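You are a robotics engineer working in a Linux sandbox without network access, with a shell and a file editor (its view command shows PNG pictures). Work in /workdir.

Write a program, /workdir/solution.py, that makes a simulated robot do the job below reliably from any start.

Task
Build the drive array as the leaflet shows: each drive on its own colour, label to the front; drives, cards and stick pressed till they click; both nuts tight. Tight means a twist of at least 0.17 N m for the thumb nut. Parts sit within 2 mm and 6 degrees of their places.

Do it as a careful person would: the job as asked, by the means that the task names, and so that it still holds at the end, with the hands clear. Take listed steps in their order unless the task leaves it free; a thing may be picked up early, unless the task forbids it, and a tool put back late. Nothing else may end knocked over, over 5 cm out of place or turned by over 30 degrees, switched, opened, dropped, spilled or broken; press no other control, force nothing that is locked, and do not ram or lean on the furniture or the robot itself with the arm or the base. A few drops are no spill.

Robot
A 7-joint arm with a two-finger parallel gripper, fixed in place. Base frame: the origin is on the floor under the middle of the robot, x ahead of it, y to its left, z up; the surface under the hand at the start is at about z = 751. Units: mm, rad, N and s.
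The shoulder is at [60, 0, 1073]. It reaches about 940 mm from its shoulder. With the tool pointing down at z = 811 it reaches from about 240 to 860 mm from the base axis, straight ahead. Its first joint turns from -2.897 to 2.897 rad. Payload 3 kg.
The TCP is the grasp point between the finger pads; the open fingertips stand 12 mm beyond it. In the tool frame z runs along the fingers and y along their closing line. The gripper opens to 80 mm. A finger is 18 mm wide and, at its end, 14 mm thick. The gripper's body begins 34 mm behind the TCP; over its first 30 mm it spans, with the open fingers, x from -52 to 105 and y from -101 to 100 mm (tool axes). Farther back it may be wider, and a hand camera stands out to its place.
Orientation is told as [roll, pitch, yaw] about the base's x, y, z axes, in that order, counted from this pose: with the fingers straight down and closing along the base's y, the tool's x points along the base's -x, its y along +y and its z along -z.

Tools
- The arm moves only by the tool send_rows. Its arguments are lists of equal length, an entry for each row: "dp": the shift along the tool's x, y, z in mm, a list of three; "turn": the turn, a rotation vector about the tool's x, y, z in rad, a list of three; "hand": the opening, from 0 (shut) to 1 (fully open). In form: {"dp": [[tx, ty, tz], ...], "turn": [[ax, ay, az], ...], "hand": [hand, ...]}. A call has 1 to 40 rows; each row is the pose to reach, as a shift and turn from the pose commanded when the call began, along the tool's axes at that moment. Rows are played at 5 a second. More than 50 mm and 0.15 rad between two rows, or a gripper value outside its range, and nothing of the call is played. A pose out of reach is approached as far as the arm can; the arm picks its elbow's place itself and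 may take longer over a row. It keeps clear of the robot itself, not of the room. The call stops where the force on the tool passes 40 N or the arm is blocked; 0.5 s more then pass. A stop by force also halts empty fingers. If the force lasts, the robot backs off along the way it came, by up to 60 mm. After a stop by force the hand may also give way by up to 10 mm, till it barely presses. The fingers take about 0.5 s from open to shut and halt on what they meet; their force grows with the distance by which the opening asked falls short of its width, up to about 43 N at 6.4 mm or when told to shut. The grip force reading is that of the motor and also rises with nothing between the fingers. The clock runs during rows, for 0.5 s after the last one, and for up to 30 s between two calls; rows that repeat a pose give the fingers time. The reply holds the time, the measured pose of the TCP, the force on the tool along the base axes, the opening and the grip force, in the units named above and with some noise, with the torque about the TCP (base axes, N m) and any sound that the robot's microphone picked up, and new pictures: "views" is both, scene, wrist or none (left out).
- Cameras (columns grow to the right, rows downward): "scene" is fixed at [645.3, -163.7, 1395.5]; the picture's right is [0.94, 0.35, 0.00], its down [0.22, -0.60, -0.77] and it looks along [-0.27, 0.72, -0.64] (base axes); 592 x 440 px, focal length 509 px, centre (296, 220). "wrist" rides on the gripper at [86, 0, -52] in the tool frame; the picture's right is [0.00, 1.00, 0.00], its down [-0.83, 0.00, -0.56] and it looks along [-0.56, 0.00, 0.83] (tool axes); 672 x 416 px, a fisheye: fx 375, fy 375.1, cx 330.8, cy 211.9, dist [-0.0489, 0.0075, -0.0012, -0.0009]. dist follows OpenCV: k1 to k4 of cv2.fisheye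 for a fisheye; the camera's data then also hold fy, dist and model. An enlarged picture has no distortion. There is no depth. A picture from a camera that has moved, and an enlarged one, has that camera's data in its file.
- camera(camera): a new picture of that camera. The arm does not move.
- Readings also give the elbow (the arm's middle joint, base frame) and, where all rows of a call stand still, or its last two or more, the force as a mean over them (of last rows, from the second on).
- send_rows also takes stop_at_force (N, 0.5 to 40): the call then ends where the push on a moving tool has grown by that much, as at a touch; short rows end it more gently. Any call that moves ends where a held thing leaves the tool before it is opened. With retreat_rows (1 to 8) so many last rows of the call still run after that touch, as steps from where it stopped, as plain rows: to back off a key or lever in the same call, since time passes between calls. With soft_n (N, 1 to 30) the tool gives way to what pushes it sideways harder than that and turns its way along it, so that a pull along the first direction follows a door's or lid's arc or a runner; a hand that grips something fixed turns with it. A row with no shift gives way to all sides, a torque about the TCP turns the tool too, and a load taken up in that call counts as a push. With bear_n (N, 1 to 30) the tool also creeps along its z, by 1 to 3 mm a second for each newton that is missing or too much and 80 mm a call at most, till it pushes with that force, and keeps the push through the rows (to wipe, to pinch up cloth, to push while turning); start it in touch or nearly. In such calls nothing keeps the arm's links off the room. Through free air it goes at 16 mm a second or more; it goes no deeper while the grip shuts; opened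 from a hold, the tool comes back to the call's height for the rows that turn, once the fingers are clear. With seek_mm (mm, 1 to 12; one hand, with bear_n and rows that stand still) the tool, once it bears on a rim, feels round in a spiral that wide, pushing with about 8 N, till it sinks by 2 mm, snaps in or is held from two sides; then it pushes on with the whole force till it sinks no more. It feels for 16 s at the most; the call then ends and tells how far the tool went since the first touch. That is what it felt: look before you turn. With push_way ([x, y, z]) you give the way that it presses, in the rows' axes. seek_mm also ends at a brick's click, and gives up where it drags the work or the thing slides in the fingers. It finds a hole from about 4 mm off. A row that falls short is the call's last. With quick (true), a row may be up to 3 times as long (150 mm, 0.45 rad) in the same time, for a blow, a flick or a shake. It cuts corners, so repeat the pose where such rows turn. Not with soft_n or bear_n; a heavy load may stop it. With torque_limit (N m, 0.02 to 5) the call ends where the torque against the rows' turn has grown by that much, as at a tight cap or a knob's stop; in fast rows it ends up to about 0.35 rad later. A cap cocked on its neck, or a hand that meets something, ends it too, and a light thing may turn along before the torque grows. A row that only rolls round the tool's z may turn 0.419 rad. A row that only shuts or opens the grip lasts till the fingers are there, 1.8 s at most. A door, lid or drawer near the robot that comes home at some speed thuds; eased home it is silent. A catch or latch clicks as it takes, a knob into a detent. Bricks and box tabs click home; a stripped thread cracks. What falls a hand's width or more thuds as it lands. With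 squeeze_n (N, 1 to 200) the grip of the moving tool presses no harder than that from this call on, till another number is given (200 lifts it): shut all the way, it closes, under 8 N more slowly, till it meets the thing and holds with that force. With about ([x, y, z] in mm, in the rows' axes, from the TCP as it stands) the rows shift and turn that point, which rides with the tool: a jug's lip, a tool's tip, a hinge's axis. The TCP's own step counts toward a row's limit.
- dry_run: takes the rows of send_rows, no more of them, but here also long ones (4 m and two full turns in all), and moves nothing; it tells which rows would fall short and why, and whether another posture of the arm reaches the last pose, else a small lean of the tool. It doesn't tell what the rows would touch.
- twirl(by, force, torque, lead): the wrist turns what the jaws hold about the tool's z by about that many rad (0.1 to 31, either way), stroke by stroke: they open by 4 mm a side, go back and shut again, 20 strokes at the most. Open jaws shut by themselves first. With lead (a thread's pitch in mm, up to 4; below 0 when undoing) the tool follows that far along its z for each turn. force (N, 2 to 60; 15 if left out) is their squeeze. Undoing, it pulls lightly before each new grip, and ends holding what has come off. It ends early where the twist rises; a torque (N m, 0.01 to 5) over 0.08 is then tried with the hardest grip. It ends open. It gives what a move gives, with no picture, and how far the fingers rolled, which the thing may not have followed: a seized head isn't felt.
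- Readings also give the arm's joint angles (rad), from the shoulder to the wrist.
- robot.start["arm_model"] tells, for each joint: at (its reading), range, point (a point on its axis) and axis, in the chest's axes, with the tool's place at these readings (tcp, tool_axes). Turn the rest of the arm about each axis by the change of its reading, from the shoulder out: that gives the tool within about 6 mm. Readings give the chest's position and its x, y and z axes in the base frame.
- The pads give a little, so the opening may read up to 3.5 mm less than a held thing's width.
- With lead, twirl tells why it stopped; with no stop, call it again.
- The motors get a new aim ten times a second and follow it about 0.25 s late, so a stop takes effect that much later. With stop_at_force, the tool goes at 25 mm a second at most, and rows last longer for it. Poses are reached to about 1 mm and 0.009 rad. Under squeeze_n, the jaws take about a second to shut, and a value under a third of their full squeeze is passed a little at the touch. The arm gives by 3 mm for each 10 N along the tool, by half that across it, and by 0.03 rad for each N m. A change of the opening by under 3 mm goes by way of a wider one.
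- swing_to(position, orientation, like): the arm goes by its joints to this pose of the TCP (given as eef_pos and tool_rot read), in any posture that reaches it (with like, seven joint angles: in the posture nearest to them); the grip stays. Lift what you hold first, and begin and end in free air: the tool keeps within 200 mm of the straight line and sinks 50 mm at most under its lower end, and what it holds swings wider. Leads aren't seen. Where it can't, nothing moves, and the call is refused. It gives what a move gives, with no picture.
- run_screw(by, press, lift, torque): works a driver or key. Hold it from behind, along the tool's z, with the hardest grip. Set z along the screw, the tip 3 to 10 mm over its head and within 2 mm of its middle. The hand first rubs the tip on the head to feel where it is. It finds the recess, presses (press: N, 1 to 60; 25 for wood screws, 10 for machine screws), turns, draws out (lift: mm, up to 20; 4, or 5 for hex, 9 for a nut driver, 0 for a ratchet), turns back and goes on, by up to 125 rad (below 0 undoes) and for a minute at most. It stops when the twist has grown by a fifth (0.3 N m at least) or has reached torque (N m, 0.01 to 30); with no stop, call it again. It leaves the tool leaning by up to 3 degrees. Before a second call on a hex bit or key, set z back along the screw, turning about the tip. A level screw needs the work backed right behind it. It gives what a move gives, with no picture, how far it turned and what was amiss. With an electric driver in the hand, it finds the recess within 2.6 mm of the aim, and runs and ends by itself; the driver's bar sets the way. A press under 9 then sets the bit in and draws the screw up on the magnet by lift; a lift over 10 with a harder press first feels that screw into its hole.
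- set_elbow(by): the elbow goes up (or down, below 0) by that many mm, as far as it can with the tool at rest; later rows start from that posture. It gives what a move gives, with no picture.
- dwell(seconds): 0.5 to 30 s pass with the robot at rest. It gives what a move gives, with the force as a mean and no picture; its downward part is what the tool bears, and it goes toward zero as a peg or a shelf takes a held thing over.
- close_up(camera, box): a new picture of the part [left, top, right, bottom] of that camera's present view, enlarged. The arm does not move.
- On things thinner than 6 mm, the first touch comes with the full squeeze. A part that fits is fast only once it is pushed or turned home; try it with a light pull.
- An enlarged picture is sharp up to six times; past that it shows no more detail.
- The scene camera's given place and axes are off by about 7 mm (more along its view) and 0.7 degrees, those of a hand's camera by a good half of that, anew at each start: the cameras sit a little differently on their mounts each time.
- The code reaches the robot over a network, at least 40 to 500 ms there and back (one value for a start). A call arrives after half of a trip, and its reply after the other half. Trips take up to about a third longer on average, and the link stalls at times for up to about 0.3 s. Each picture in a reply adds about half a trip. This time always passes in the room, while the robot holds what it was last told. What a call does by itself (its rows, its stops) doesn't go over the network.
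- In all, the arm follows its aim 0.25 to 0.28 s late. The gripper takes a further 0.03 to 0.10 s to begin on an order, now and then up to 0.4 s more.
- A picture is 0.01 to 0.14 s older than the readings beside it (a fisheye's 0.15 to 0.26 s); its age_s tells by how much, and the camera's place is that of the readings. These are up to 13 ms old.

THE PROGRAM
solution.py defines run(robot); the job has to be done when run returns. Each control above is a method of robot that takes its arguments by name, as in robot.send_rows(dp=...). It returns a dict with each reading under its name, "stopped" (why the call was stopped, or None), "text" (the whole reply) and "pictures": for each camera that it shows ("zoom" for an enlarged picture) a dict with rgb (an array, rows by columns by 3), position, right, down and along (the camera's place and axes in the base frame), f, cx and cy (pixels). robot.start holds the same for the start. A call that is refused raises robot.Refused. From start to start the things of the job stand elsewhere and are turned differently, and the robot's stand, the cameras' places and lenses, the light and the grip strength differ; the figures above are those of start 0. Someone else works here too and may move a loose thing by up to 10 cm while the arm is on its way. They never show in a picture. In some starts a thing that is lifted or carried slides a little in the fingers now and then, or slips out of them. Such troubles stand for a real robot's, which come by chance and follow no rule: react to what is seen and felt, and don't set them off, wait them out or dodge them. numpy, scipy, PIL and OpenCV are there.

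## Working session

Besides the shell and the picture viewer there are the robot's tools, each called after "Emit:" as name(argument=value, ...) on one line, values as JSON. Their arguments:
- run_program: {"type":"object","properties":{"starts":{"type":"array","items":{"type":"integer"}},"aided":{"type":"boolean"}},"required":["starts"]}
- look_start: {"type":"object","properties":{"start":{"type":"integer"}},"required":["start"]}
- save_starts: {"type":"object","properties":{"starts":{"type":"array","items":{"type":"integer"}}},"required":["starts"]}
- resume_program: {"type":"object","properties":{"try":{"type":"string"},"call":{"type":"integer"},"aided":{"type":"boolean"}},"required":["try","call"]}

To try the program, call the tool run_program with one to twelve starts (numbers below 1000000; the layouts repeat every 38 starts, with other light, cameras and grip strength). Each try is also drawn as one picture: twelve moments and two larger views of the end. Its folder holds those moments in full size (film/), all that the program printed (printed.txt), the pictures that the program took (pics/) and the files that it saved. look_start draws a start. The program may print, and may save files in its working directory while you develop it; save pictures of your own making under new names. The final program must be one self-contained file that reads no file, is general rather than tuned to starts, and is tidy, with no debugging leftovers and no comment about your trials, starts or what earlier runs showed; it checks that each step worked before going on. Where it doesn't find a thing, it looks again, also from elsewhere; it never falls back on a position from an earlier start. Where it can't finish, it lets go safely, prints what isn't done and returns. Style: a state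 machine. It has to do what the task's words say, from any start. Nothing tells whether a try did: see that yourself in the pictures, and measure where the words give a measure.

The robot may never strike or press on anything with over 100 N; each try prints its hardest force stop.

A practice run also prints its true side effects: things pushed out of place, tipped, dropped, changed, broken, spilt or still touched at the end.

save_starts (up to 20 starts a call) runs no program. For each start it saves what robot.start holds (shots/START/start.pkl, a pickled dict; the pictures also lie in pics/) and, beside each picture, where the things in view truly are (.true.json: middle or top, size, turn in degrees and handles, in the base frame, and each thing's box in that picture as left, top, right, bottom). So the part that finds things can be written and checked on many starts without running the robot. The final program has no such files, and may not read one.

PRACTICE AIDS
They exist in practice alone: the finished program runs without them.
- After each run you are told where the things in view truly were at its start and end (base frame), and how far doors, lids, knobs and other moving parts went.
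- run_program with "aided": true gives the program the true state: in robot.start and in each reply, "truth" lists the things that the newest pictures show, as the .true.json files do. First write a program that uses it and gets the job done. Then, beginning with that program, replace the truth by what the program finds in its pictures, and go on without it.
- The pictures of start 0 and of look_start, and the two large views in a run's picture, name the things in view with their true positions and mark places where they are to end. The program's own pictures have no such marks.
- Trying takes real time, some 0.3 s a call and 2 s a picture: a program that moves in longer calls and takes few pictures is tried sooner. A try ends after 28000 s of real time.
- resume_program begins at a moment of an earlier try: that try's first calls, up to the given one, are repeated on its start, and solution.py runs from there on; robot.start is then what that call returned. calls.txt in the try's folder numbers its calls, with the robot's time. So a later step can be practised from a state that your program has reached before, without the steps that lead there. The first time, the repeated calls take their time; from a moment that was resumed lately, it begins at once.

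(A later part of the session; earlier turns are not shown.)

```bash
cd /workdir; cat src/30_vision.py src/35_finder.py
```

```text
# ----------------------------------------------------------------------------- pictures and fitting

CAMERA_PLACE = np.array([86.39, 0.0, -52.1])
CAMERA_AXES = np.array([[0, 1, 0], [-0.8269, 0, -0.5624], [-0.5624, 0, 0.8269]])


class Picture:
    """A picture with its camera, which sits on `carrier`; screens: (solids, pose) of the robot."""

    def __init__(self, data, carrier, mount, screens):
        self.rgb = np.asarray(data['rgb'])
        self.size = np.array(self.rgb.shape[1::-1])
        self.f = np.array([data['f'], data.get('fy', data['f'])])
        self.centre = np.array([data['cx'], data['cy']]) - 0.5
        self.dist = data.get('dist') if data.get('model') == 'fisheye' else None
        self.given = np.array(data['position'], float), np.array([data[k] for k in ('right', 'down', 'along')], float)
        self.carrier, self.screens = carrier, screens
        self.cast = np.zeros(3, np.float32)
        self.correct(mount)

    def tone(self):
        return cv2.GaussianBlur(np.sqrt(np.float32(self.rgb) + 4), (0, 0), 0.8)

    def correct(self, mount):
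        """mount: how the camera truly sits, as shift (mm) and turn (mrad) in the carrier's axes."""
        R = self.carrier[:3, :3]
        self.eye = self.given[0] + R @ mount[:3]
        self.axes = self.given[1] @ rot(R @ mount[3:] / 1000).T

    def project(self, points):
        return self.pixels((points - self.eye) @ self.axes.T)

    def pixels(self, v):
        if self.dist is None:
            return v[..., :2] / np.maximum(v[..., 2:], 1e-3) * self.f + self.centre
        r = np.linalg.norm(v[..., :2], axis=-1, keepdims=True) + 1e-9
        a = np.minimum(np.arctan2(r, v[..., 2:]), 1.4)
        return v[..., :2] / r * a * np.polyval([*self.dist[::-1], 1], a * a) * self.f + self.centre

    def inside(self, pixels, border=2):
        return ((pixels > border) & (pixels < self.size - 1 - border)).all(-1)

    def unhidden(self, points, others=()):
        """Which points are hidden neither by the robot nor by the (model, pose) pairs."""
        clear = np.ones(points.shape[:-1], bool)
        for solids, pose in self.screens + [(m.solids, T) for m, T in others]:
            back = inverse(pose)
            eye, local = apply(back, self.eye), apply(back, points)
            for solid in solids:
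                clear &= ~solid.hides(eye, local, 0.6)
        return clear

    def past_robot(self):
        """For each pixel, 1 where the robot does not cover it."""
        free = np.ones(self.rgb.shape[:2], np.uint8)
        for solids, pose in self.screens:
            for solid in solids:
                v = (apply(pose, solid.middle + (solid.vertices() - solid.middle) * 1.25) - self.eye) @ self.axes.T
                if v[:, 2].min() > 5:
                    cv2.fillConvexPoly(free, cv2.convexHull(np.int32(np.clip(self.pixels(v), -3000, 3000))), 0)
        return free


def finger_solids(opening, sides=(-1, 1)):
    """From the pad up: width, inner and outer face, and the span along the tool's z."""
    steps = [(18.4, 0, 13.8, -6, 12), (19, 3, 17, -10, -6), (20, 6, 19.8, -15, -10),
             (20.5, 8, 23, -21, -15), (21, 9, 25.5, -34, -21)]
    return [Solid(width, outer - inner, z0, z1, 0, side * (opening + inner + outer) / 2)
            for side in sides for width, inner, outer, z0, z1 in steps]


def sample(image, pixels):
    grid = np.float32(pixels).reshape(len(pixels), -1, 2)
    values = cv2.remap(image, grid[..., 0], grid[..., 1], cv2.INTER_LINEAR, borderMode=cv2.BORDER_REPLICATE)
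    return values.reshape(pixels.shape[:-1] + image.shape[2:])


class Edges:
    """A model's edge pieces in one picture, with the strength of the colour step across each."""
    STEP = 0.5

    def __init__(self, picture, model, pose, reach, others=(), floor=-1.0):
        points, spans = model.seen_edges(apply(inverse(pose), picture.eye))
        world = apply(pose, points)
        pixel = picture.project(world)
        along = picture.project(apply(pose, points + spans / 2)) - picture.project(apply(pose, points - spans / 2))
        length = np.linalg.norm(along, axis=1)
        keep = picture.inside(pixel, 5) & picture.unhidden(world, others) & (points[:, 2] > floor) & (length > 1)
        self.picture, self.points, self.pixel = picture, points[keep], pixel[keep]
        self.normal = unit(along[keep])[:, ::-1] * [1, -1]
        self.scale = picture.f[0] / np.linalg.norm(world[keep] - picture.eye, axis=1)
        self.weight = np.minimum(length[keep] / self.scale / model.step, 1.0)
        if not keep.any():
            self.offsets, self.strength = np.zeros(3), np.zeros((0, 3))
            return
        n = int(np.clip(reach * self.scale.mean(), 3, 90) / self.STEP)
        self.offsets = np.arange(-n, n + 1) * self.STEP
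        across = np.arange(-n - 2, n + 3) * self.STEP
        grid = (self.pixel[:, None, None] + self.normal[:, None, None] * across[None, :, None, None]
                + along[keep][:, None, None] * np.linspace(-0.4, 0.4, 7)[None, None, :, None])
        profile = sample(picture.tone, grid).mean(2)
        self.strength = np.linalg.norm(profile[:, 4:] - profile[:, :-4], axis=-1)

    def shift(self, pose):
        """How far, in pixels, each piece lies from where it was sampled."""
        return ((self.picture.project(apply(pose, self.points)) - self.pixel) * self.normal).sum(1)

    def merit(self, blur):
        """Strength from 0 to 1, only where it peaks, spread over blur pixels."""
        s = np.float32(self.strength)
        crisp = np.maximum(s - cv2.blur(s, (25, 1), borderType=cv2.BORDER_REPLICATE) * 0.8, 0)
        width = 2 * int(blur / self.STEP / 2) + 1
        spread = cv2.dilate(crisp / (crisp + 0.35), np.ones((1, width), np.uint8))
        return cv2.GaussianBlur(spread, (0, 0), sigmaX=0.5 + width / 4, sigmaY=0.01)

    def match(self, window):
        """Picks the likeliest step within about window mm of each piece."""
        s = self.strength
        peak = np.zeros(s.shape, bool)
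        peak[:, 1:-1] = (s[:, 1:-1] > s[:, :-2]) & (s[:, 1:-1] >= s[:, 2:])
        near = np.exp(-0.5 * (self.offsets / np.maximum(window * self.scale, 1.2)[:, None]) ** 2)
        value = peak * s / (s + 0.5) * near
        row, k = np.arange(len(s)), np.clip(value.argmax(1), 1, s.shape[1] - 2)
        a, b, c = s[row, k - 1], s[row, k], s[row, k + 1]
        self.found = self.offsets[k] + self.STEP * np.clip(0.5 * (a - c) / np.minimum(a - 2 * b + c, -1e-6), -1, 1)
        self.trust = (value[row, k] > 0.02) * np.clip((b - 0.08) / 0.5, 0, 1)

    def misfit(self, pose):
        return (self.shift(pose) - self.found) / self.scale


Fit = namedtuple('Fit', 'pose quality edges spread')


def twisted(pose, basis, x, pivot):
    """The pose moved by x along basis (rows: shift and turn about the pivot, in the model's axes)."""
    twist = x @ basis
    R = rot(twist[3:])
    return pose @ frame(twist[:3] + pivot - R @ pivot, R)


def slopes(edges, pose, basis, pivot):
    return np.stack([edges.shift(twisted(pose, basis, x, pivot)) - edges.shift(pose)
                     for x in np.eye(len(basis)) * 0.01], 1) * 100


def search(sets, pose, basis, pivot, limits):
    """The best of a grid of moves along the first rows of basis."""
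    step = max(0.35, np.prod(2 * np.array(limits)) ** (1 / len(limits)) / 9000 ** (1 / len(limits)))
    grid = np.array(list(itertools.product(*[spaced(-v, v, step) for v in limits])))
    basis = basis[:len(limits)]
    score = -0.03 * ((grid / limits) ** 2).sum(1) * sum(e.weight.sum() for e in sets) / 3
    for e in sets:
        merit = e.merit(step * e.scale.mean())
        k = np.rint((grid @ slopes(e, pose, basis, pivot).T - e.offsets[0]) / e.STEP).astype(int)
        score += merit[np.arange(len(merit)), np.clip(k, 0, merit.shape[1] - 1)] @ e.weight
    return twisted(pose, basis, grid[score.argmax()], pivot), step


def fit(pictures, model, pose, basis, limits, doubt, pivot=None, others=(), floor=-1.0):
    """Fits a model to pictures, starting from pose.

    basis: the ways it may move, each scaled to move its edges by about 1 mm.  The first
    len(limits) ways are searched that far; doubt tells how far each way is expected to be off.
    """
    pivot = model.middle if pivot is None else pivot

    def gather(at, reach):
        sets = [Edges(p, model, at, reach, others, floor) for p in pictures]
        return [e for e in sets if len(e.points)]

    while len(limits):
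        sets = gather(pose, 1.2 * np.linalg.norm(limits) + 1)
        if not sets:
            break
        pose, step = search(sets, pose, basis, pivot, limits)
        limits = [min(v, 2.5 * step) for v in limits] if step > 0.6 else ()
    start, x = pose, np.zeros(len(basis))
    for window in (0.7, 0.5, 0.35, 0.3):
        sets = gather(pose, 3 * window)
        if not sets:
            return Fit(pose, 0.0, [], np.full(len(basis), 99.0))
        for e in sets:
            e.match(window)
        J = np.vstack([slopes(e, pose, basis, pivot) / e.scale[:, None] for e in sets])
        r = np.concatenate([e.misfit(pose) for e in sets])
        tolerance = np.concatenate([np.maximum(0.6 * window, 0.6 / e.scale) for e in sets])
        w = np.concatenate([e.weight * e.trust for e in sets])
        prior, dx = np.diag(1 / np.square(doubt)), np.zeros(len(basis))
        for _ in range(4):
            agree = 1 / (1 + ((r + J @ dx) / tolerance) ** 2) ** 2
            H = J.T * (w * agree / 0.3 ** 2) @ J + prior
            dx = -np.linalg.solve(H, J.T @ (w * agree / 0.3 ** 2 * r) + prior @ x)
        x += dx
        pose = twisted(start, basis, x, pivot)
    good = np.abs(r + J @ dx) < 2 * tolerance
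    quality = w[good].sum() / max(sum(e.weight.sum() for e in sets), 4.0)
    return Fit(pose, quality, sets, np.sqrt(np.diag(np.linalg.inv(H))))


def free_basis(model):
    """Shift along x and y, turn about z; then shift along z, turn about x and about y."""
    return np.diag([1, 1, 1] + [1 / model.radius] * 3)[[0, 1, 5, 2, 3, 4]]


def calibrate(pictures, model, fits):
    """How the hand camera sits (see Picture.correct) and where the model is, from several views."""
    basis, start = free_basis(model), fits[0].pose
    start = flat(*start[:3, 3], yaw_of(start))
    doubt = np.array([4, 4, 4, 10, 10, 10, 20, 20, 20, 20, 0.15, 0.15])
    sets = [e for f in fits for e in f.edges]

    def posed(x):
        for picture in pictures:
            picture.correct(x[:6])
        return twisted(start, basis, x[6:], np.zeros(3))

    def misfit(x):
        pose = posed(x)
        return np.concatenate([e.misfit(pose) * np.sqrt(e.weight * e.trust) for e in sets] + [0.2 * x / doubt])

    x = np.zeros(12)
    for window, loss, scale in ((0.6, 'soft_l1', 0.5), (0.4, 'cauchy', 0.2), (0.3, 'cauchy', 0.15)):
        x = least_squares(misfit, x, loss=loss, f_scale=scale, x_scale=doubt).x
        pose = posed(x)
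        sets = [e for e in (Edges(p, model, pose, 3 * window) for p in pictures) if len(e.points)]
        for e in sets:
            e.match(window)
    return x[:6], pose, np.median(np.abs(np.concatenate([e.misfit(pose)[e.trust > 0.5] for e in sets])))

# ----------------------------------------------------------------------------- finding things

PALETTE = {
    'mat': (172, 160, 132), 'board': (50, 86, 60), 'purple': (112, 80, 135), 'teal': (55, 100, 98),
    'crimson': (105, 45, 40), 'white': (215, 207, 183), 'orange': (260, 152, 80), 'black': (72, 71, 69),
    'steel': (150, 146, 139), 'brass': (215, 168, 76), 'red': (205, 75, 66), 'yellow': (235, 195, 62),
    'green': (82, 158, 90), 'blue': (76, 112, 192),
}


def shade(rgb):
    """Two measures of hue and one of brightness, all of which the light merely shifts."""
    r, g, b = np.moveaxis(np.log(np.float32(rgb) + 12), -1, 0)
    return np.stack([r - g, b - g, (r + g + b) / 3], -1)


def likeness(shades, colour):
    """From 0 to 1; a colour may show paler or deeper, and darker or lighter, than it is."""
    aim = shade(PALETTE[colour])
    depth = np.linalg.norm(aim[:2])
    way = aim[:2] / (depth + 1e-3)
    d = shades - aim
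    along, across = d[..., :2] @ way, d[..., :2] @ [way[1], -way[0]]
    slack = 0.05 + 0.3 * depth * (colour != 'mat'), 0.05 + 0.12 * depth
    return np.float32(np.exp(-0.5 * ((along / slack[0]) ** 2 + (across / slack[1]) ** 2 + (d[..., 2] / 0.45) ** 2)))


def balance(picture, points):
    """Sets the picture's colour cast from points that mostly lie on the bare mat."""
    pixels = picture.project(points)
    pixels = pixels[picture.inside(pixels) & picture.unhidden(points)]
    if len(pixels) > 12:
        picture.cast = np.median(shade(sample(picture.rgb, pixels)), axis=0) - shade(PALETTE['mat'])


# lines: middles and spans of level edge pieces; patches: (colour, points, weight); period: of its turn
Template = namedtuple('Template', 'lines patches period')


class Overview:
    """Pictures laid onto level planes above a patch of the table, to find things by template."""
    BINS = 8

    def __init__(self, pictures, place, size, step):
        self.pictures, self.place, self.step = pictures, place, step
        x, y = np.meshgrid(*[np.arange(-s / 2, s / 2, step) for s in size])
        self.grid = np.stack([x, y, 0 * x], -1)
        self.maps = {}

    def views(self, z):
        points = apply(self.place, self.grid + UP * z)
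        for picture in self.pictures:
            pixels = np.float32(picture.project(points))
            yield picture, pixels, picture.inside(pixels) & (sample(picture.past_robot, pixels) > 0)

    def edge_maps(self, z):
        """For each direction, how clearly the pictures agree on an edge along it."""
        if z not in self.maps:
            total, count = 0, 0.5
            for picture, pixels, seen in self.views(z):
                tone = cv2.GaussianBlur(sample(picture.tone, pixels), (0, 0), 0.6)
                gx, gy = (cv2.Sobel(tone, cv2.CV_32F, *d) / 4 for d in ((1, 0), (0, 1)))
                xx, yy, xy = (cv2.blur(v.sum(-1), (3, 3)) for v in (gx * gx, gy * gy, gx * gy))
                size = np.sqrt(xx + yy)
                gain = seen / ((size + 0.6) * (size + 0.05))
                total = total + np.array([np.maximum(((yy - xx) * np.cos(a) - 2 * xy * np.sin(a)) * gain, 0)
                                          for a in np.arange(self.BINS) * 2 * np.pi / self.BINS], np.float32)
                count = count + seen
            self.maps[z] = np.float32(total / count)
        return self.maps[z]

    def colour_map(self, z, colour):
        if (z, colour) not in self.maps:
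            total, count = 0, 0.5
            for picture, pixels, seen in self.views(z):
                total = total + seen * likeness(shade(sample(picture.rgb, pixels)) - picture.cast, colour)
                count = count + seen
            self.maps[z, colour] = np.float32(total / count)
        return self.maps[z, colour]

    def summed(self, layers, points, yaw):
        """For each place, the mean of the layers at the points turned by yaw."""
        h, w = self.grid.shape[:2]
        total = np.zeros((h, w), np.float32)
        for layer, (x, y) in zip(layers, np.rint(apply(flat(yaw=yaw), points)[:, :2] / self.step).astype(int)):
            if abs(x) < w and abs(y) < h:
                total[max(0, -y):h - max(0, y), max(0, -x):w - max(0, x)] += \
                    layer[max(0, y):h - max(0, -y), max(0, x):w - max(0, -x)]
        return total / len(points)

    def find(self, template, count=1, apart=20.0, allowed=True):
        """The best matches as (score, pose), the best first."""
        points, spans = template.lines
        heights = [4 * int(round(z / 4)) for z in points[:, 2]]
        slants = np.arctan2(spans[:, 1], spans[:, 0])
        radius = np.linalg.norm(points[:, :2], axis=1).max()
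        best = turn = np.zeros(self.grid.shape[:2], np.float32)
        for yaw in spaced(0, template.period, 1.6 * self.step / radius)[:-1]:
            bins = np.rint((slants + yaw) / np.pi * self.BINS).astype(int) % self.BINS
            lines = self.summed([self.edge_maps(z)[k] for z, k in zip(heights, bins)], points, yaw)
            colours = sum(weight * self.summed([self.colour_map(p[0, 2], colour)] * len(p), p, yaw)
                          for colour, p, weight in template.patches)
            score = lines * (0.1 + np.maximum(colours, 0))
            best, turn = np.maximum(best, score), np.where(score > best, np.float32(yaw), turn)
        best, found = best * allowed, []
        for _ in range(count):
            k = np.unravel_index(best.argmax(), best.shape)
            found.append((float(best[k]), self.place @ flat(*self.grid[k][:2], 0, turn[k])))
            best[np.linalg.norm(self.grid - self.grid[k], axis=-1) < apart] = 0
        return found


def ring(figure, step):
    return cut(figure, np.roll(figure, -1, 0), step)[:2]


def spread(pieces, count):
    """So many of the edge pieces, evenly spread along their length."""
    length = np.cumsum(np.linalg.norm(pieces[1], axis=1))
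    pick = np.searchsorted(length, (np.arange(count) + 0.5) / count * length[-1])
    return pieces[0][pick], pieces[1][pick]


def lattice(xs, ys, z):
    return np.array([(x, y, z) for x in xs for y in ys], float)


def chassis_template():
    patches = [('board', lattice(range(-110, 111, 44), (-55, 55), BOARD), 0.6)]
    patches += [(colour, lattice((-18, 0, 18), (y - 3.5, y + 3.5), 20), 0.15) for colour, y in BAYS.items()]
    return Template(ring(rounded(248, 130, BOARD), 20), patches, 2 * np.pi)


def mat_template():
    inner, outer = (ring(rounded(*MAT + 2 * d, 0), 70)[0] for d in (-25, 25))
    return Template(ring(rounded(*MAT, 0), 50), [('mat', inner, 1.0), ('mat', outer, -0.6)], np.pi)


def part_template(model, colours, rest=np.eye(4), period=2 * np.pi):
    """What a part shows from above as it rests; colours: one for each of its solids, or None."""
    points, spans = model.seen_edges(apply(inverse(rest), UP * 500))
    points, spans = apply(rest, points), spans @ rest[:3, :3].T
    level = np.abs(spans[:, 2]) < 0.3 * np.linalg.norm(spans, axis=1)
    patches = []
    for solid, colour in zip(model.solids, colours):
        if colour:
            corners = apply(rest, solid.vertices())
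            low, high = corners.min(0), corners.max(0)
            z = 4 * int((high[2] - min(4.0, (high[2] - low[2]) / 2)) / 4 + 0.5)
            (x, y), size = (low + high)[:2] / 2, (high - low)[:2]
            for extent, weight in ((np.maximum(size - 4, 0.5), 1.0), (size + 12, -0.6)):
                figure = rounded(*extent, z, x, y, extent.min() / (2 if size.max() < 1.1 * size.min() < 30 else 8))
                patches.append((colour, spread(ring(figure, 1), 10)[0], weight / sum(map(bool, colours))))
    return Template(spread((points[level], spans[level]), 40), patches, period)
```

```bash
cd /workdir; cat src/40_arm.py src/50_room.py
```

```text
# ----------------------------------------------------------------------------- the arm

Posture = namedtuple('Posture', 'joints slack balls')


class Chain:
    """The arm's joints, with the elbow at its top."""
    UPPER, FORE, KNEE, WRIST, HAND = 316.0, 384.0, 82.5, 88.0, 207.0
    RADII = np.array([46, 46, 52, 46, 58, 58, 45, 62, 62])
    BOUNDS = np.array([[-2.8, 2.8], [-1.6, 1.6], [0.78, 3.0], [-1.3, 1.3], [0.12, 3.0], [-3.55, 1.98]])

    def __init__(self, start):
        self.shoulder = np.add(start['chest position'], start['arm_model']['point'][0])

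    def solve(self, tools):
        """For tool poses: joints 1, 2 and 4 to 7, how far they are from their bounds, balls on the arm."""
        z, tcp = tools[..., :3, 2], tools[..., :3, 3]
        hub = tcp - self.HAND * z - self.shoulder
        axis = unit(np.cross(UP, hub))
        a, b = np.hypot(self.UPPER, self.KNEE), np.hypot(self.FORE, self.KNEE)
        bend_a, bend_b = np.arctan2(self.KNEE, self.UPPER), np.arctan2(self.KNEE, self.FORE)
        for _ in range(10):
            wrist = hub - self.WRIST * unit(np.cross(z, axis))
            out, d = unit(wrist * [1, 1, 0]), np.linalg.norm(wrist, axis=-1)
            q2 = (np.arccos(wrist[..., 2] / d) - bend_a
                  - np.arccos(np.clip((a * a + d * d - b * b) / (2 * a * d), -1, 1)))
            q4 = np.pi + bend_a + bend_b - np.arccos(np.clip((a * a + b * b - d * d) / (2 * a * b), -1, 1))
            fore = out * np.sin(q2 + q4)[..., None] + UP * np.cos(q2 + q4)[..., None]
            axis = unit(axis + 2 * unit(np.cross(fore, z)))

        def turn(u, v, about):
            return np.arctan2((np.cross(u, v) * about).sum(-1), (u * v).sum(-1))

        joints = np.stack([np.arctan2(out[..., 1], out[..., 0]), q2, q4, turn(np.cross(UP, out), axis, fore),
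                           turn(fore, z, axis), wrapped(turn(axis, tools[..., :3, 1], z) + 0.785) - 0.785], -1)
        slack = np.minimum(joints - self.BOUNDS[:, 0], self.BOUNDS[:, 1] - joints).min(-1)
        wrist = wrist + self.shoulder
        balls = [tcp - k * z for k in (120, 160, 207, 235)]
        balls += [wrist - back * fore + side * axis for back, side in ((0, 0), (0, 75), (100, 85), (200, 30), (280, 0))]
        return Posture(joints, slack, np.stack(balls, -2))

    def tool(self, joints):
        q1, q2, q4, q5, q6, q7 = joints
        upper = rot(UP * q1) @ rot([0, q2, 0])
        fore = upper @ rot([0, q4, 0])
        hand = fore @ rot(UP * q5) @ rot([0, q6, 0])
        tcp = upper @ [self.KNEE, 0, self.UPPER] + fore @ [-self.KNEE, 0, self.FORE] + hand @ [-self.WRIST, 0, self.HAND]
        return frame(self.shoulder + tcp, hand @ rot(UP * q7))

    def sweep(self, start, goal):
        """Tool poses on the way from one set of joints to another."""
        count = int(np.abs(goal - start).max() / 0.04) + 2
        return [self.tool(q) for q in np.linspace(start, goal, count)]


def between(A, B, share):
    turn = rot(share * rotvec(A[:3, :3].T @ B[:3, :3]))
    return frame(A[:3, 3] + share * (B[:3, 3] - A[:3, 3]), A[:3, :3] @ turn)


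def line(A, B, step):
    count = int(np.ceil(max(distance(A, B) / step, angle_between(A, B) / 0.1, 1e-6)))
    return [between(A, B, (k + 1) / count) for k in range(count)]


class Arm:
    """Keeps the commanded and the measured pose; a move tells whether it ran to its end."""

    def __init__(self, robot):
        self.robot, self.chain = robot, Chain(robot.start)
        self.bias, self.grip, self.heard = np.zeros(3), 80.0, ''
        self.note(robot.start)

    def note(self, reply, aim=None):
        """Takes in the readings; after a stop the commanded pose is the measured one."""
        self.read = frame(reply['eef_pos'], Rotation.from_euler('xyz', reply['tool_rot']).as_matrix() @ TOOL_DOWN)
        self.opening, self.elbow = reply['opening'], np.array(reply['elbow'])
        self.force = np.array(reply.get('mean force', reply['contact_force']), float)
        self.heard += str(reply.get('heard') or '')
        self.stopped = reply['stopped'] or next((k for k in reply if k.startswith('out of reach')), None)
        self.aim = self.read if self.stopped or aim is None else aim
        return not self.stopped

    @property
    def pose(self):
        """The tool's pose as the hand camera's data have it."""
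        return shifted(self.read, self.bias)

    def rows(self, poses, **options):
        """Plays one row for each pose."""
        for first in range(0, len(poses), 40):
            aims = poses[first:first + 40]
            steps = [inverse(self.aim) @ T for T in aims]
            reply = self.robot.send_rows(dp=[T[:3, 3].tolist() for T in steps],
                                         turn=[rotvec(T[:3, :3]).tolist() for T in steps],
                                         hand=[self.grip / 80] * len(steps), **options)
            if not self.note(reply, aims[-1]):
                return False
        return True

    def move(self, goal):
        return self.rows(line(self.aim, goal, 35))

    def rest(self, rows=2):
        return self.rows([self.aim] * rows)

    def swing(self, goal):
        """Goes by the joints, and so keeps the elbow at its top."""
        like = np.insert(self.chain.solve(goal).joints, 2, 0.0)
        angles = Rotation.from_matrix(goal[:3, :3] @ TOOL_DOWN).as_euler('xyz')
        try:
            reply = self.robot.swing_to(position=goal[:3, 3].tolist(), orientation=angles.tolist(), like=like.tolist())
        except self.robot.Refused:
            joints = self.chain.solve(self.aim).joints, self.chain.solve(goal).joints
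            return self.rows(self.chain.sweep(*joints)[1:-1] + [goal])
        return self.note(reply, goal)

    def feel(self, goal, force, step=5):
        """Moves slowly to the goal, till the push has grown by force."""
        start = self.aim
        if self.rows(line(start, goal, step), stop_at_force=force):
            return True
        if 'on the row' in self.stopped:
            way = unit((goal - start)[:3, 3])
            self.aim = shifted(start, way * (way @ (self.read - start)[:3, 3]))
        return False

    def trimmed(self, target, point):
        """The aim that brings the tool to the target, most exactly at a point in its own axes.

        The arm takes its aim in steps of 1 mm and half a degree, so the trims are such steps too.
        """
        pose, notch = self.pose, np.radians(0.5)
        turn = rot(np.round(rotvec(target[:3, :3] @ pose[:3, :3].T) / notch * 0.85) * notch)
        miss = apply(target, point) - pose[:3, 3] - turn @ pose[:3, :3] @ point
        return frame(self.aim[:3, 3] + np.round(miss * [0.85, 0.85, 1]), turn @ self.aim[:3, :3])

    def lower(self, target, point, heights, force=5):
        """Comes down to these heights over the target and trims on the way, since joints at rest stick."""
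        return all(self.feel(self.trimmed(raised(target, h), point), force) for h in heights)

    def seek(self):
        """Feels round on a rim till the held part sinks."""
        self.rows([self.aim] * 3, bear_n=10, seek_mm=4, push_way=(self.aim[:3, :3].T @ -UP).tolist())
        self.aim = self.read

        self.grip = float(np.clip(opening, 0, 80))
        return self.rest(3)


class Eyes:
    """The two cameras; mounts: how each of them truly sits (see Picture.correct)."""

    def __init__(self, arm):
        self.arm, self.robot = arm, arm.robot
        self.first = self.robot.start['pictures']
        self.mounts = {'wrist': np.zeros(6), 'scene': np.zeros(6)}
        self.casts = {'wrist': np.zeros(3, np.float32), 'scene': np.zeros(3, np.float32)}

    def wrap(self, camera, data, tool):
        fingers = finger_solids(self.arm.opening)
        if camera == 'wrist':
            carrier, screens = tool, [(fingers + [Solid(44, 204, -100, -34)], tool)]
        else:
            shoulder, elbow, balls = self.arm.chain.shoulder, self.arm.elbow, self.arm.chain.solve(tool).balls
            links = [(a, b, 60) for a, b in ((shoulder - UP * 330, shoulder), (shoulder, elbow), (elbow, balls[-1]))]
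            spots = [(p, r) for a, b, r in links for p in np.linspace(a, b, 4)] + list(zip(balls, Chain.RADII))
            cubes = [Solid(1.7 * r, 1.7 * r, z - r, z + r, x, y) for (x, y, z), r in spots]
            carrier, screens = np.eye(4), [(fingers + BODY, tool), (cubes, np.eye(4))]
        picture = Picture(data, carrier, self.mounts[camera], screens)
        picture.cast = self.casts[camera]
        return picture

    def lens(self, camera, tool):
        """The camera as it would stand with the tool there; its picture is of no use."""
        data = dict(self.first[camera])
        if camera == 'wrist':
            data.update(zip(('right', 'down', 'along'), CAMERA_AXES @ tool[:3, :3].T), position=apply(tool, CAMERA_PLACE))
        return self.wrap(camera, data, tool)

    def picture(self, camera, points=None):
        """A new picture, enlarged round the points if some are given."""
        arm = self.arm
        if points is None:
            data = self.robot.camera(camera=camera)['pictures'][camera]
        else:
            lens = self.lens(camera, arm.pose)
            pixels = np.clip(lens.project(points), 0, lens.size)
            shape = np.ones(2) if camera == 'wrist' else lens.size / lens.size[0]
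            half = shape * np.clip((np.ptp(pixels, axis=0) / shape).max() / 2, 50, 200)
            middle = np.clip((pixels.min(0) + pixels.max(0)) / 2, half, lens.size - half)
            box = [int(v) for v in np.r_[middle - half, middle + half]]
            data = self.robot.close_up(camera=camera, box=box)['pictures']['zoom']
        tool = arm.pose
        if camera == 'wrist':
            tool = shifted(arm.read, data['position'] - apply(arm.read, CAMERA_PLACE))
            arm.bias += 0.3 * (tool - arm.pose)[:3, 3]
        return self.wrap(camera, data, tool)

# ----------------------------------------------------------------------------- room for the hand

def skin(solids, step):
    """Points on the outer faces of some blocks."""
    faces = []
    for solid in solids:
        grid = np.array(list(itertools.product(*[spaced(-h, h, step) for h in solid.half])))
        faces.append(grid[(np.abs(grid) > solid.half - 1e-6).any(1)] + solid.middle)
    points = np.vstack(faces)
    probes = points[:, None] + 0.5 * np.vstack([np.eye(3), -np.eye(3)])
    return points[(np.min([solid.gap(probes) for solid in solids], axis=0) > 0.1).any(1)]


BODY = [Solid(39, 202, -46, -34), Solid(48, 204, -64, -46), Solid(56, 206, -80, -64), Solid(64, 208, -126, -80),
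        Solid(25, 32, -81, -45, -40), Solid(31, 27, -79, -45, 91), Solid(50, 14, -98, -68, 56),
        Solid(70, 68, -152, -113, 0, -58)]
BODY_SKIN, FINGER_SKIN = skin(BODY, 6), skin(finger_solids(0, [1]), 3)
BODY_CORNERS = np.vstack([s.vertices() for s in BODY])


def hand_corners(opening=80.0):
    return np.vstack([BODY_CORNERS, Solid(18.6, opening + 28, -6, 12).vertices()])


HAND_CORNERS = hand_corners()


def placed(tools, points):
    return points @ np.swapaxes(tools[..., :3, :3], -1, -2) + tools[..., None, :3, 3]


class Relief:
    """For each height, how far a spot on the table is from the nearest thing that stands higher."""
    CELL, SIZE = 0.5, MAT + 200

    def __init__(self, mat, obstacles):
        self.back = inverse(mat @ flat(*-self.SIZE / 2))
        shapes = [apply(self.back @ pose, solid.vertices()) for model, pose in obstacles for solid in model.solids]
        tops = np.array([2 * np.ceil(shape[:, 2].max() / 2 - 0.1) for shape in shapes])
        self.tops = np.unique(tops)
        free = np.ones(np.int32(self.SIZE[::-1] / self.CELL), np.uint8)
        self.layers = np.full((len(self.tops) + 1, *free.shape), 255, np.uint8)
        for level in reversed(range(len(self.tops))):
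            for k in np.flatnonzero(tops == self.tops[level]):
                cv2.fillConvexPoly(free, cv2.convexHull(np.int32(shapes[k][:, :2] / self.CELL * 8)), 0, shift=3)
            self.layers[level] = cv2.convertScaleAbs(cv2.distanceTransform(free, cv2.DIST_L2, 5), alpha=4 * self.CELL)

    def gaps(self, tools, points):
        """For each tool pose, the gaps beside points that are given in its axes."""
        p = placed(np.float32(self.back @ tools), np.float32(points))
        column, row = (np.clip(np.int32(p[..., k] / self.CELL + 0.5), 0, self.layers.shape[2 - k] - 1) for k in (0, 1))
        return self.layers[np.searchsorted(self.tops, p[..., 2] - 1.5), row, column] / np.float32(4) * (p[..., 2] > 0.3)

    def finger_gap(self, tools, openings):
        sides = [tools @ frame(R=np.diag([1, side, 1])) for side in (1, -1)]
        for side in sides:
            side[..., :3, 3] += side[..., :3, 1] * np.reshape(openings, (-1, 1)) / 2
        return np.min([self.gaps(side, FINGER_SKIN).min(-1) for side in sides], axis=0)

    def body_gap(self, tools, balls):
        gap = self.gaps(tools, BODY_SKIN).min(-1)
        for sink, girth in ((1.0, 0.6), (0.8, 0.85), (0.5, 1.0)):
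            beside = self.gaps(np.eye(4), balls - sink * Chain.RADII[:, None] * UP) - girth * Chain.RADII
            gap = np.minimum(gap, np.where(beside < 0, 0, 60).min(-1))
        return gap


class Room:
    """The mat (x to the wall at its left end, y to the robot), and the ways above it."""
    ABOVE_ALL = POST_TOP + 27

    def __init__(self, chain, mat):
        self.chain, self.mat = chain, mat

    @property
    def table(self):
        return self.mat[2, 3]

    def wall_gap(self, points):
        """Distance from the wall beside the mat and from the leaflet that leans behind it."""
        x, y, z = np.moveaxis(apply(inverse(self.mat), points), -1, 0)
        leaflet = np.maximum(0.875 * (y + MAT[1] / 2 + 28) + 0.485 * z, np.maximum(z - 265, x - 230))
        return np.minimum(MAT[0] / 2 + 21 - x, leaflet)

    def margin(self, tools, outline=HAND_CORNERS):
        """The arm's posture for tool poses, and its distance from wall and leaflet."""
        posture = self.chain.solve(tools)
        gap = np.minimum((self.wall_gap(posture.balls) - self.chain.RADII).min(-1),
                         self.wall_gap(placed(tools, outline)).min(-1))
        return posture, gap

    def too_low(self, tools, outline):
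        return self.table + self.ABOVE_ALL - placed(tools, outline)[..., 2].min(-1)

    def aloft(self, tool, outline=HAND_CORNERS):
        """The pose raised till the hand and its load are above everything on the table."""
        return raised(tool, max(0.0, self.too_low(tool, outline)))

    def legs(self, start, goal, outline, depth=3):
        """Stops on the way between two poses aloft, so that no swing sinks; and all poses passed."""
        passed = self.chain.sweep(*(self.chain.solve(T).joints for T in (start, goal)))
        dips = self.too_low(np.array(passed), outline)
        if dips.max() < 8 or depth == 0:
            return [goal], passed
        stop = raised(passed[dips.argmax()], dips.max() + 10)
        first, second = self.legs(start, stop, outline, depth - 1), self.legs(stop, goal, outline, depth - 1)
        return first[0] + second[0], first[1] + second[1]

    def route(self, start, goal, outline):
        """Stops between two poses aloft, by a detour where the wall asks for it."""
        middle = self.chain.solve(frame(self.mat[:3, 3] + UP * 330, TOOL_DOWN)).joints
        ways = [[start, goal]]
        for share in (0.4, 1.0):
            a, b = (self.aloft(self.chain.tool(np.r_[(q + share * (middle - q))[:5], q[5]]), outline)
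                    for q in self.chain.solve(np.array([start, goal])).joints)
            ways += [[start, a, goal], [start, b, goal], [start, a, b, goal]]
        best, best_gap = None, -np.inf
        for way in ways:
            stops, passed = (sum(lists, []) for lists in zip(*[self.legs(a, b, outline) for a, b in zip(way, way[1:])]))
            gaps = self.margin(np.array(passed), outline)[1]
            gap = min(gaps.min() - min(gaps[0], gaps[-1], 30) + 1, 0)
            if gap > best_gap:
                best, best_gap = stops, gap
            if gap == 0:
                break
        return best

    def viewpoints(self, target, distances, spare=30):
        """Free tool poses above everything from which the hand camera looks at the target."""
        out = unit((target - self.chain.shoulder) * [1, 1, 0])
        turns = [rot(np.cross(out, UP) * lean) @ rot(UP * yaw) @ rot([0, pitch, 0]) @ TOOL_DOWN
                 for lean in (0, 0.3) for pitch in (0, 0.3, 0.6) for yaw in np.arange(24) * np.pi / 12]
        tools = np.array([frame(target - R @ (CAMERA_PLACE + d * CAMERA_AXES[2]), R) for R in turns for d in distances])
        posture, gap = self.margin(tools)
        free = (posture.slack > 0.05) & (gap > spare) & (self.too_low(tools, HAND_CORNERS) < 0)
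        return tools[free], posture.joints[free]
```

```bash
cd /workdir; cat src/55_parts.py src/60_sight.py
```

```text
# ----------------------------------------------------------------------------- parts and grips

# A way to grip: across the part's x (axis 0) or y (axis 1), whose faces are `width` apart, `length`
# long and reach from `low` up to `top`; they lie `middle` off the part's origin.
Jaws = namedtuple('Jaws', 'axis width length low top cost middle', defaults=(0.0, 0.0))

# turns: how many turns about z leave it the same (0: any); lifted: how high its holder keeps it;
# entry: how far it slides into its seat; click: whether it is pressed home; weight: in N.
Kind = namedtuple('Kind', 'turns lifted entry click weight jaws')
KINDS = {
    'battery': Kind(2, 0, 8, False, 0.5, [Jaws(0, 17.8, 28, 10, 41.5), Jaws(1, 33.5, 12, 10, 41.5)]),
    'memory': Kind(2, 6, 5, True, 0.2, [Jaws(0, 4, 64, 10, 29), Jaws(1, 68, 1.4, 10, 30, 0.3)]),
    'card': Kind(1, 6, 8, True, 0.4, [Jaws(0, 1.6, 91.7, 46, 64)]),
    'filter': Kind(2, 6, 10, False, 0.2, [Jaws(0, 6, 59.7, 20, 60, 0.2), Jaws(1, 59.7, 6, 20, 60)]),
    'stick': Kind(2, 6, 11, True, 0.2, [Jaws(1, 8, 13, 16, 47), Jaws(0, 18, 3, 16, 47, 0.1)]),
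    'fan': Kind(2, 0, 10, False, 0.8, [Jaws(1, 59.7, 24.8, 20, 60), Jaws(0, 24.8, 59.7, 20, 60, 0.2)]),
    'comb': Kind(1, 0, 134, False, 0.6, [Jaws(0, 20, 96, 20, 60, middle=2.3)]),
    'sleeve': Kind(0, 0, 74, False, 0.5, [Jaws(0, 15, 1, 10, 57)]),
    'drive': Kind(1, 6, 54, True, 1.2, [Jaws(0, 69.8, 9.2, 80, 110), Jaws(1, 9.6, 69.8, 80, 110, 0.2)]),
    'plate': Kind(2, 0, 17, False, 1.5, [Jaws(0, 14, 58, 4, 19.5)]),
    'nut': Kind(0, 0, 13, False, 0.4, [Jaws(0, 24, 1, 10, 20)]),
}

PAD, PAD_POINTS = np.array([0.0, 0.0, 3.0]), np.array([(x, 0, z) for x in range(-8, 9, 2) for z in range(-5, 12, 2)])
LEANS = np.radians([0, 7, -7, 14, -14, 21, -21, 28, -28, 36, -36, 45, -45, 55, -55, 65, -65])

# hold: the tool's pose in the part's frame
Grip = namedtuple('Grip', 'hold width cost')


@functools.lru_cache(None)
def grips_of(kind):
    """All firm grips on a kind of part; the cost grows with lean, leverage and a small hold."""
    model, grips = MODELS[kind], []
    for jaws in KINDS[kind].jaws:
        across = np.eye(3)[jaws.axis]
        along = np.cross(UP, across)
        reach = jaws.length / 2 - 4
        offsets = spaced(0, reach, 11) if reach > 2 else [0, 3, 6.5] if kind == 'drive' else [0]
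        sides = (1, -1) if KINDS[kind].turns == 1 else (1,)
        for side, offset, lean, depth in itertools.product(sides, np.unique([offsets, np.negative(offsets)]),
                                                           LEANS, (8, 4.5, 1)):
            y, z = side * across, rot(across * lean) @ -UP
            R = np.c_[np.cross(y, z), y, z]
            hold = frame(across * jaws.middle + along * offset + UP * (jaws.top - depth) - R @ PAD, R)
            pad = apply(hold, PAD_POINTS)
            on = (np.abs(pad @ along) < jaws.length / 2 + 0.6) & (pad[:, 2] > jaws.low) & (pad[:, 2] < jaws.top)
            share = on.mean() * 18 / min(max(jaws.length, 2), 18)
            hand = np.vstack([BODY_SKIN[BODY_SKIN[:, 2] > -70], FINGER_SKIN[::3] + [0, jaws.width / 2 + 3, 0],
                              FINGER_SKIN[::3] * [1, -1, 1] - [0, jaws.width / 2 + 3, 0]])
            if share > 0.3 and min(s.gap(apply(hold, hand)).min() for s in model.solids) > 1:
                leverage = abs(offset) / (30 if KINDS[kind].click else 80)
                cost = jaws.cost + 0.8 * abs(lean) + lean ** 2 + leverage + 2 * max(0.9 - share, 0) ** 2
                grips.append(Grip(hold, jaws.width, cost))
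    return grips


class Thing:
    """A part, with its step in the leaflet and the seats (in the chassis' frame) that it may take."""

    def __init__(self, step, name, kind, colours, seats):
        self.step, self.name, self.kind, self.colours, self.seats = step, name, kind, colours, seats
        self.model = MODELS[kind]
        self.turns, self.lifted, self.entry, self.click, self.weight, _ = KINDS[kind]
        self.pose = self.seat = self.holder = None
        self.done = False

    @property
    def twins(self):
        """The turns about its z after which it is the same."""
        count = self.turns or 18
        return np.array([flat(yaw=2 * np.pi * k / count) for k in range(count)])

    def holder_at(self, pose):
        """(model, pose) of the plate and the slot that it stands in."""
        x, y = 2 * self.model.solids[0].half[:2]
        solids = [Solid(x + 50, y + 40, -self.lifted, 0), Solid(x + 6, y + 6, 0, 10)]
        return Model(solids), flat(*pose[:3, 3], yaw_of(pose))


def leaflet_parts():
    """The parts in the leaflet's order."""
    def posts(z):
        return [flat(-POST_X, 0, z), flat(POST_X, 0, z, np.pi)]

    def drives(step, *colours):
        return [Thing(step, f'{c} drive', 'drive', [None, c], [flat(0, BAYS[c], 20)]) for c in colours]

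    def pair(step, name, kind, colour, z):
        return [Thing(step, f'{n} {name}', kind, [colour], posts(BOARD + z)) for n in ('first', 'second')]

    return [Thing(2, 'purple battery', 'battery', ['purple'], [flat(-107.3, -37.6, BOARD)]),
            Thing(2, 'memory card', 'memory', ['teal'], [flat(-108, 24, BOARD)]),
            Thing(3, 'red controller card', 'card', ['crimson'], [flat(-72, 0, BOARD)]),
            Thing(4, 'dust filter', 'filter', ['white'], [flat(110.4, 14.5, BOARD)]),
            Thing(4, 'orange stick', 'stick', ['orange'], [flat(95, -48, BOARD)]),
            Thing(5, 'fan', 'fan', ['black'], [flat(79.5, 14.5, BOARD)]),
            *pair(6, 'comb', 'comb', 'white', 0), *pair(7, 'sleeve', 'sleeve', 'steel', 60),
            *drives(8, 'green', 'blue'), *drives(9, 'yellow', 'red'),
            Thing(10, 'top plate', 'plate', ['steel', 'black'], [flat(0, 0, BOARD + 117)]),
            *pair(11, 'thumb nut', 'nut', 'brass', 121)]


# start, end: the part's poses; openings: of the fingers there; seated: whether the end is its seat
Plan = namedtuple('Plan', 'cost grip start end openings seated')

# For each grip: the least cost of taking or leaving the part, and the pose and the opening for it.
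Choice = namedtuple('Choice', 'cost pose opening')


class Planner:
    """Chooses a grip that the hand has room for where a part is and where it goes."""
    TAKE, LEAVE = (14, 9, 5.5), (8, 5.5, 3.5)

    def __init__(self, room, obstacles, part):
        self.room, self.part = room, part
        self.relief = Relief(room.mat, obstacles)
        self.grips = grips_of(part.kind)
        self.holds = np.array([grip.hold for grip in self.grips])
        self.widths = np.array([grip.width for grip in self.grips])
        self.costs = np.array([grip.cost for grip in self.grips])

    def reach_costs(self, tools, rise):
        """The cost of tool poses, and of the ways straight up from them, to the arm and at the walls."""
        lifted = np.stack([tools] * 3)
        lifted[..., 2, 3] += np.array([0, rise / 2, rise])[:, None]
        posture, gap = self.room.margin(lifted, hand_corners(self.widths.max() + 10))
        q = posture.joints
        cost = (3 * np.maximum(1.1 - q[..., 2], 0) + np.maximum(np.abs(q[..., 3]) - 0.6, 0)
                + 2 * np.maximum(0.45 - q[..., 4], 0) + 3 * np.maximum(0.1 - posture.slack, 0)
                + np.maximum(1 - gap / 25, 0))
        return np.where((posture.slack > 0) & (gap > 3), cost, np.inf).max(0), posture.balls[0]

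    def choose(self, poses, spares, usable=True):
        """The Choice among equal poses of the part, for the grips that are usable."""
        count = len(self.grips)
        best = Choice(np.full(count, np.inf), np.zeros((count, 4, 4)), np.zeros(count))
        for pose in poses:
            k = np.flatnonzero(usable & (best.cost > 0.05))
            cost, balls = self.reach_costs(pose @ self.holds[k], self.room.table + self.room.ABOVE_ALL - pose[2, 3])
            k, cost, balls = (v[cost < best.cost[k]] for v in (k, cost, balls))
            tools = pose @ self.holds[k]
            gap = self.relief.body_gap(tools, balls)
            k, tools, cost = (v[gap > 2.5] for v in (k, tools, cost + np.maximum(1 - gap / 10, 0)))
            for spare, surcharge in zip(spares, (0, 0.15, 0.5)):
                opening = np.minimum(self.widths[k] + spare, 80)
                gap = self.relief.finger_gap(tools, opening)
                total = np.where(gap > 0.9, cost + surcharge + 1.5 * np.maximum(1 - gap / 4, 0), np.inf)
                better = total < best.cost[k]
                best.cost[k[better]], best.pose[k[better]], best.opening[k[better]] = total[better], pose, opening[better]
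        return best

    def join(self, take, leave, seated):
        total = self.costs + take.cost + leave.cost
        k = total.argmin()
        return Plan(total[k], self.grips[k], take.pose[k], leave.pose[k], (take.opening[k], leave.opening[k]), seated)

    def cheapest(self, choice, count=40):
        total = self.costs + choice.cost
        return total <= min(np.sort(total)[:count][-1], 99)

    def free_spots(self):
        """Poses on the mat, in easy reach, with the most room round them."""
        points = apply(self.room.mat, lattice(range(-320, 241, 20), range(-120, 141, 20), 0))
        around = np.vstack([circle(d, 1) for d in (1, 60, 120, 170)])
        room = np.minimum(self.relief.gaps(np.eye(4), points[:, None] + around), 30)
        awkward = np.abs(np.linalg.norm((points - self.room.chain.shoulder)[:, :2], axis=1) - 500)
        score = room.mean(1) - np.maximum(awkward - 60, 0) / 15 - 100 * (room[:, :32].min(1) < 28)
        spots = []
        while len(spots) < 3 and score.max() > -50:
            spots.append(flat(*points[score.argmax()]))
            score[np.linalg.norm(points - spots[-1][:3, 3], axis=1) < 90] = -100
        return spots

    def plan(self, pose, seats, detour=1.5):
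        """The cheapest Plan: to a seat, or to a free spot from where another grip takes it there."""
        part = self.part
        upright = np.array([part.kind != 'nut' or lean_of(hold) < 0.01 for hold in self.holds])
        take = self.choose(pose @ part.twins, self.TAKE)
        leave = self.choose(seats, self.LEAVE, upright)
        best = self.join(take, leave, True)
        bound = (self.costs + take.cost).min() + (self.costs + leave.cost).min() + self.costs.min() + detour
        if best.cost > bound and part.kind not in ('card', 'memory'):
            first, second = self.cheapest(take), self.cheapest(leave)
            for spot in self.free_spots():
                for yaw in np.arange(0, 2 * np.pi / part.turns, np.pi / 6) if part.turns else [0]:
                    poses = spot @ flat(yaw=yaw) @ part.twins
                    there = self.join(take, self.choose(poses, self.TAKE, first), False)
                    if there.cost < best.cost:
                        cost = there.cost + self.join(self.choose(poses, self.TAKE, second), leave, True).cost + detour
                        if cost < best.cost:
                            best = there._replace(cost=cost)
        return best

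# ----------------------------------------------------------------------------- what is where

class Trouble(Exception):
    """A step has not worked; args: why, and the state from which to try again."""


class Scene:
    """Where the mat, the chassis and the parts are, and the looks that tell it."""

    def __init__(self, arm):
        self.arm, self.parts = arm, leaflet_parts()
        self.room = self.chassis = None
        self.pictures, self.surveys = [], 0

    def others(self, part=None):
        """(model, pose) of the chassis and of all known parts but this one."""
        return [(MODELS['chassis'], self.chassis)] + [(p.model, p.pose) for p in self.parts
                                                      if p is not part and p.pose is not None]

    def travel(self, goal, outline=HAND_CORNERS):
        if not self.arm.follow(self.room.route(self.arm.aim, goal, outline)):
            raise Trouble(f'the arm was stopped on its way ({self.arm.stopped})', 'recover')

    def look_from(self, target, distances, cost):
        """Goes to the viewpoint for which cost(tools, joints, lines of sight) is least."""
        tools, joints = self.room.viewpoints(target, distances)
        if not len(tools):
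            tools, joints = self.room.viewpoints(target, range(200, 600, 40), 10)
        now = self.arm.chain.solve(self.arm.aim).joints
        effort = 0.08 * np.abs(joints - now).max(1) + 0.15 * np.abs(joints[:, 3]) + (tools[:, 2, 3] - TABLE) / 1000
        self.travel(tools[np.argmin(cost(tools, joints, tools[:, :3, :3] @ CAMERA_AXES[2]) + effort)])

    def orient(self, pictures):
        """Finds the chassis and the mat roughly."""
        score, self.chassis = max((Overview([p], flat(450, 0, TABLE), (900, 1500), 5).find(chassis_template())[0]
                                   for p in pictures), key=lambda found: found[0])
        for picture in pictures:
            balance(picture, apply(self.chassis, ring(rounded(310, 190, 0), 10)[0]))
        self.arm.cast = pictures[-1].cast
        mat = Overview(pictures, flat(*self.chassis[:3, 3]), (1300, 1300), 10).find(mat_template())[0][1]
        self.room = Room(self.arm.chain, mat @ flat(yaw=np.pi * (mat[:2, 1] @ mat[:2, 3] > 0)))
        return score > 0.11

    def calibrate(self):
        """Looks at the chassis from all round, to learn its place and how the hand camera sits."""
        model, pictures, fits = MODELS['chassis'], [], []
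        for k, roll in enumerate(np.linspace(1.6, -3.1, 8)):
            self.look_from(apply(self.chassis, UP * 20), (230, 270, 310, 350), lambda tools, joints, sights: (
                np.abs(joints[:, 5] - roll) + 2 * np.abs(np.arccos(-tools[:, 2, 2]) - 0.6 * (k % 2))))
            picture = self.arm.picture(apply(self.chassis, rounded(260, 140, 20)))
            if k == 0:
                self.chassis = Overview([picture], self.chassis, (420, 420), 3).find(chassis_template())[0][1]
            found = fit([picture], model, self.chassis, free_basis(model), [12, 12, 8], [4, 4, 4, 4, 2, 2], UP * 20)
            if found.quality < 0.4:
                return False
            if k == 0:
                self.chassis = flat(*found.pose[:2, 3], TABLE, yaw_of(found.pose))
            pictures.append(picture)
            fits.append(found)
        self.arm.mount, self.chassis, misfit = calibrate(pictures, model, fits)
        self.pictures = pictures
        return misfit < 0.25

    def survey(self):
        """Takes wide pictures all over the mat, each time from other places."""
        mat, side = self.room.mat, (-1) ** self.surveys
        self.pictures = []
        for x, y in ((-300, 0), (-160, 90), (-100, -90), (50, 90), (150, -90), (290, 90), (330, -90)):
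            self.look_from(apply(mat, (x + 25 * (self.surveys % 3), side * y, 0)), (320, 360), lambda tools, _, sights: (
                np.arccos(np.clip(-sights[:, 2], -1, 1)) + 0.5 * np.abs(tools[:, :3, 1] @ mat[:3, 1])))
            self.pictures.append(self.wide_picture())
        if not self.surveys:
            rough = Overview(self.pictures, mat, (940, 520), 4).find(mat_template())[0][1]
            rough = rough @ flat(yaw=np.pi * (rough[:3, 0] @ mat[:3, 0] < 0))
            model = Model([Solid(*MAT, -1, 0)], loop(rounded(*MAT, 0)), step=15)
            self.room.mat = fit(self.pictures, model, flat(*rough[:2, 3], self.chassis[2, 3], yaw_of(rough)),
                                free_basis(model)[:3], [5, 5, 3], [3, 3, 3]).pose
        self.surveys += 1

    def wide_picture(self):
        picture = self.arm.picture()
        balance(picture, apply(self.room.mat, lattice(range(-380, 381, 20), range(-170, 171, 20), 0)))
        self.arm.cast = picture.cast
        return picture

    def fit_standing(self, part, pictures, pose, reach):
        """Fits a part that stands on the table or in its holder."""
        lean = 1.5 if part.lifted else 0.4
        limits = [reach, reach, min(reach, 3)] if part.turns else [reach, reach]
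        return fit(pictures, part.model, pose, free_basis(part.model), limits, [2, 2, 2, 0.3, lean, lean],
                   others=self.others(part), floor=11 if part.lifted else 1)

    def detect(self, parts, pictures, place, size):
        """Looks for the parts in a patch of the table, the most distinct ones first."""
        view = Overview(pictures, place, size, 1.6)
        points = apply(place, view.grid)
        x, y, _ = np.moveaxis(apply(inverse(self.room.mat), points), -1, 0)
        on_table = (np.abs(x) < MAT[0] / 2 + 25) & (np.abs(y) < MAT[1] / 2 + 30)
        for part in sorted(parts, key=lambda p: p.colours[0] in ('white', 'black', 'steel')):
            allowed = on_table.copy()
            for model, pose in self.others(part):
                for solid in model.solids[:2]:
                    level = points + UP * (apply(pose, solid.middle)[2] - place[2, 3])
                    allowed &= solid.gap(apply(inverse(pose), level)) > 5
            period = 2 * np.pi if part.kind == 'comb' else np.pi if part.turns else 1e-3
            template = part_template(part.model, part.colours, flat(z=part.lifted), period)
            best = 0.085
            for score, pose in view.find(template, 4, allowed=allowed):
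                found = self.fit_standing(part, pictures, raised(pose, part.lifted), 3)
                if found.quality > 0.45 and score * found.quality > best:
                    best, part.pose = score * found.quality, found.pose
            if part.pose is not None:
                self.settle_facing(part, pictures)

    def settle_facing(self, part, pictures):
        """Turns a card or drive round if its heat sink or label is on the other side."""
        if part.kind == 'card':
            points, colour = lattice((-7, -5), range(-12, 13, 4), 40), 'crimson'
        elif part.kind == 'drive':
            points, colour = lattice(range(-24, 25, 6), (-5.5,), 92), part.colours[1]
        else:
            return
        hue, sides = unit(shade(PALETTE[colour])[:2]), []
        poses = part.pose, part.pose @ flat(yaw=np.pi)
        for pose in poses:
            world, seen = apply(pose, points), [np.full(5, 0.25)]
            board = Model(part.model.solids[:1])
            for picture in pictures:
                pixels = picture.project(world)
                clear = picture.inside(pixels) & picture.unhidden(world, self.others(part) + [(board, pose)])
                if clear.any():
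                    seen.append((shade(sample(picture.rgb, pixels[clear])) - picture.cast)[:, :2] @ hue)
            sides.append(np.median(np.concatenate(seen)))
        part.facing = sides
        part.pose = poses[np.argmin(sides) if part.kind == 'card' else np.argmax(sides)]

    def close_picture(self, part, pose, margin=8):
        corners = apply(pose, part.model.corners)
        return self.arm.picture(corners + margin * unit(corners - corners.mean(0)))

    def side_look(self, part, tool):
        """A close picture of a part from beside the plane in which the hand will see it."""
        top = apply(part.pose, UP * 0.8 * part.model.height)
        probes, others = top + lattice((-6, 6), (-6, 6), 0), self.others(part)
        grasp = self.arm.chain.solve(tool).joints

        def cost(tools, joints, sights):
            cost = 3 * np.abs(np.abs(sights @ tool[:3, 1]) - 0.55) + 0.15 * np.abs(joints - grasp).max(1)
            best = np.argsort(cost)[:25]
            cost += 2
            cost[best] -= [2 * self.arm.lens(T).unhidden(probes, others).mean() for T in tools[best]]
            return cost

        self.look_from(top, (190, 230, 270, 310), cost)
        return self.close_picture(part, part.pose, 15)

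    def refit_chassis(self, pictures, about, load=()):
        """Corrects the chassis' place, most exactly about a point on it."""
        model = MODELS['chassis']
        found = fit(pictures, model, self.chassis, free_basis(model)[:3], [3, 3, 2], [1, 1, 0.5], about,
                    self.others(self.carried)[1:] + list(load))
        if found.quality > 0.6:
            self.chassis = found.pose
            for part in self.parts:
                if part.done:
                    part.pose = self.chassis @ part.seat
        return found
```

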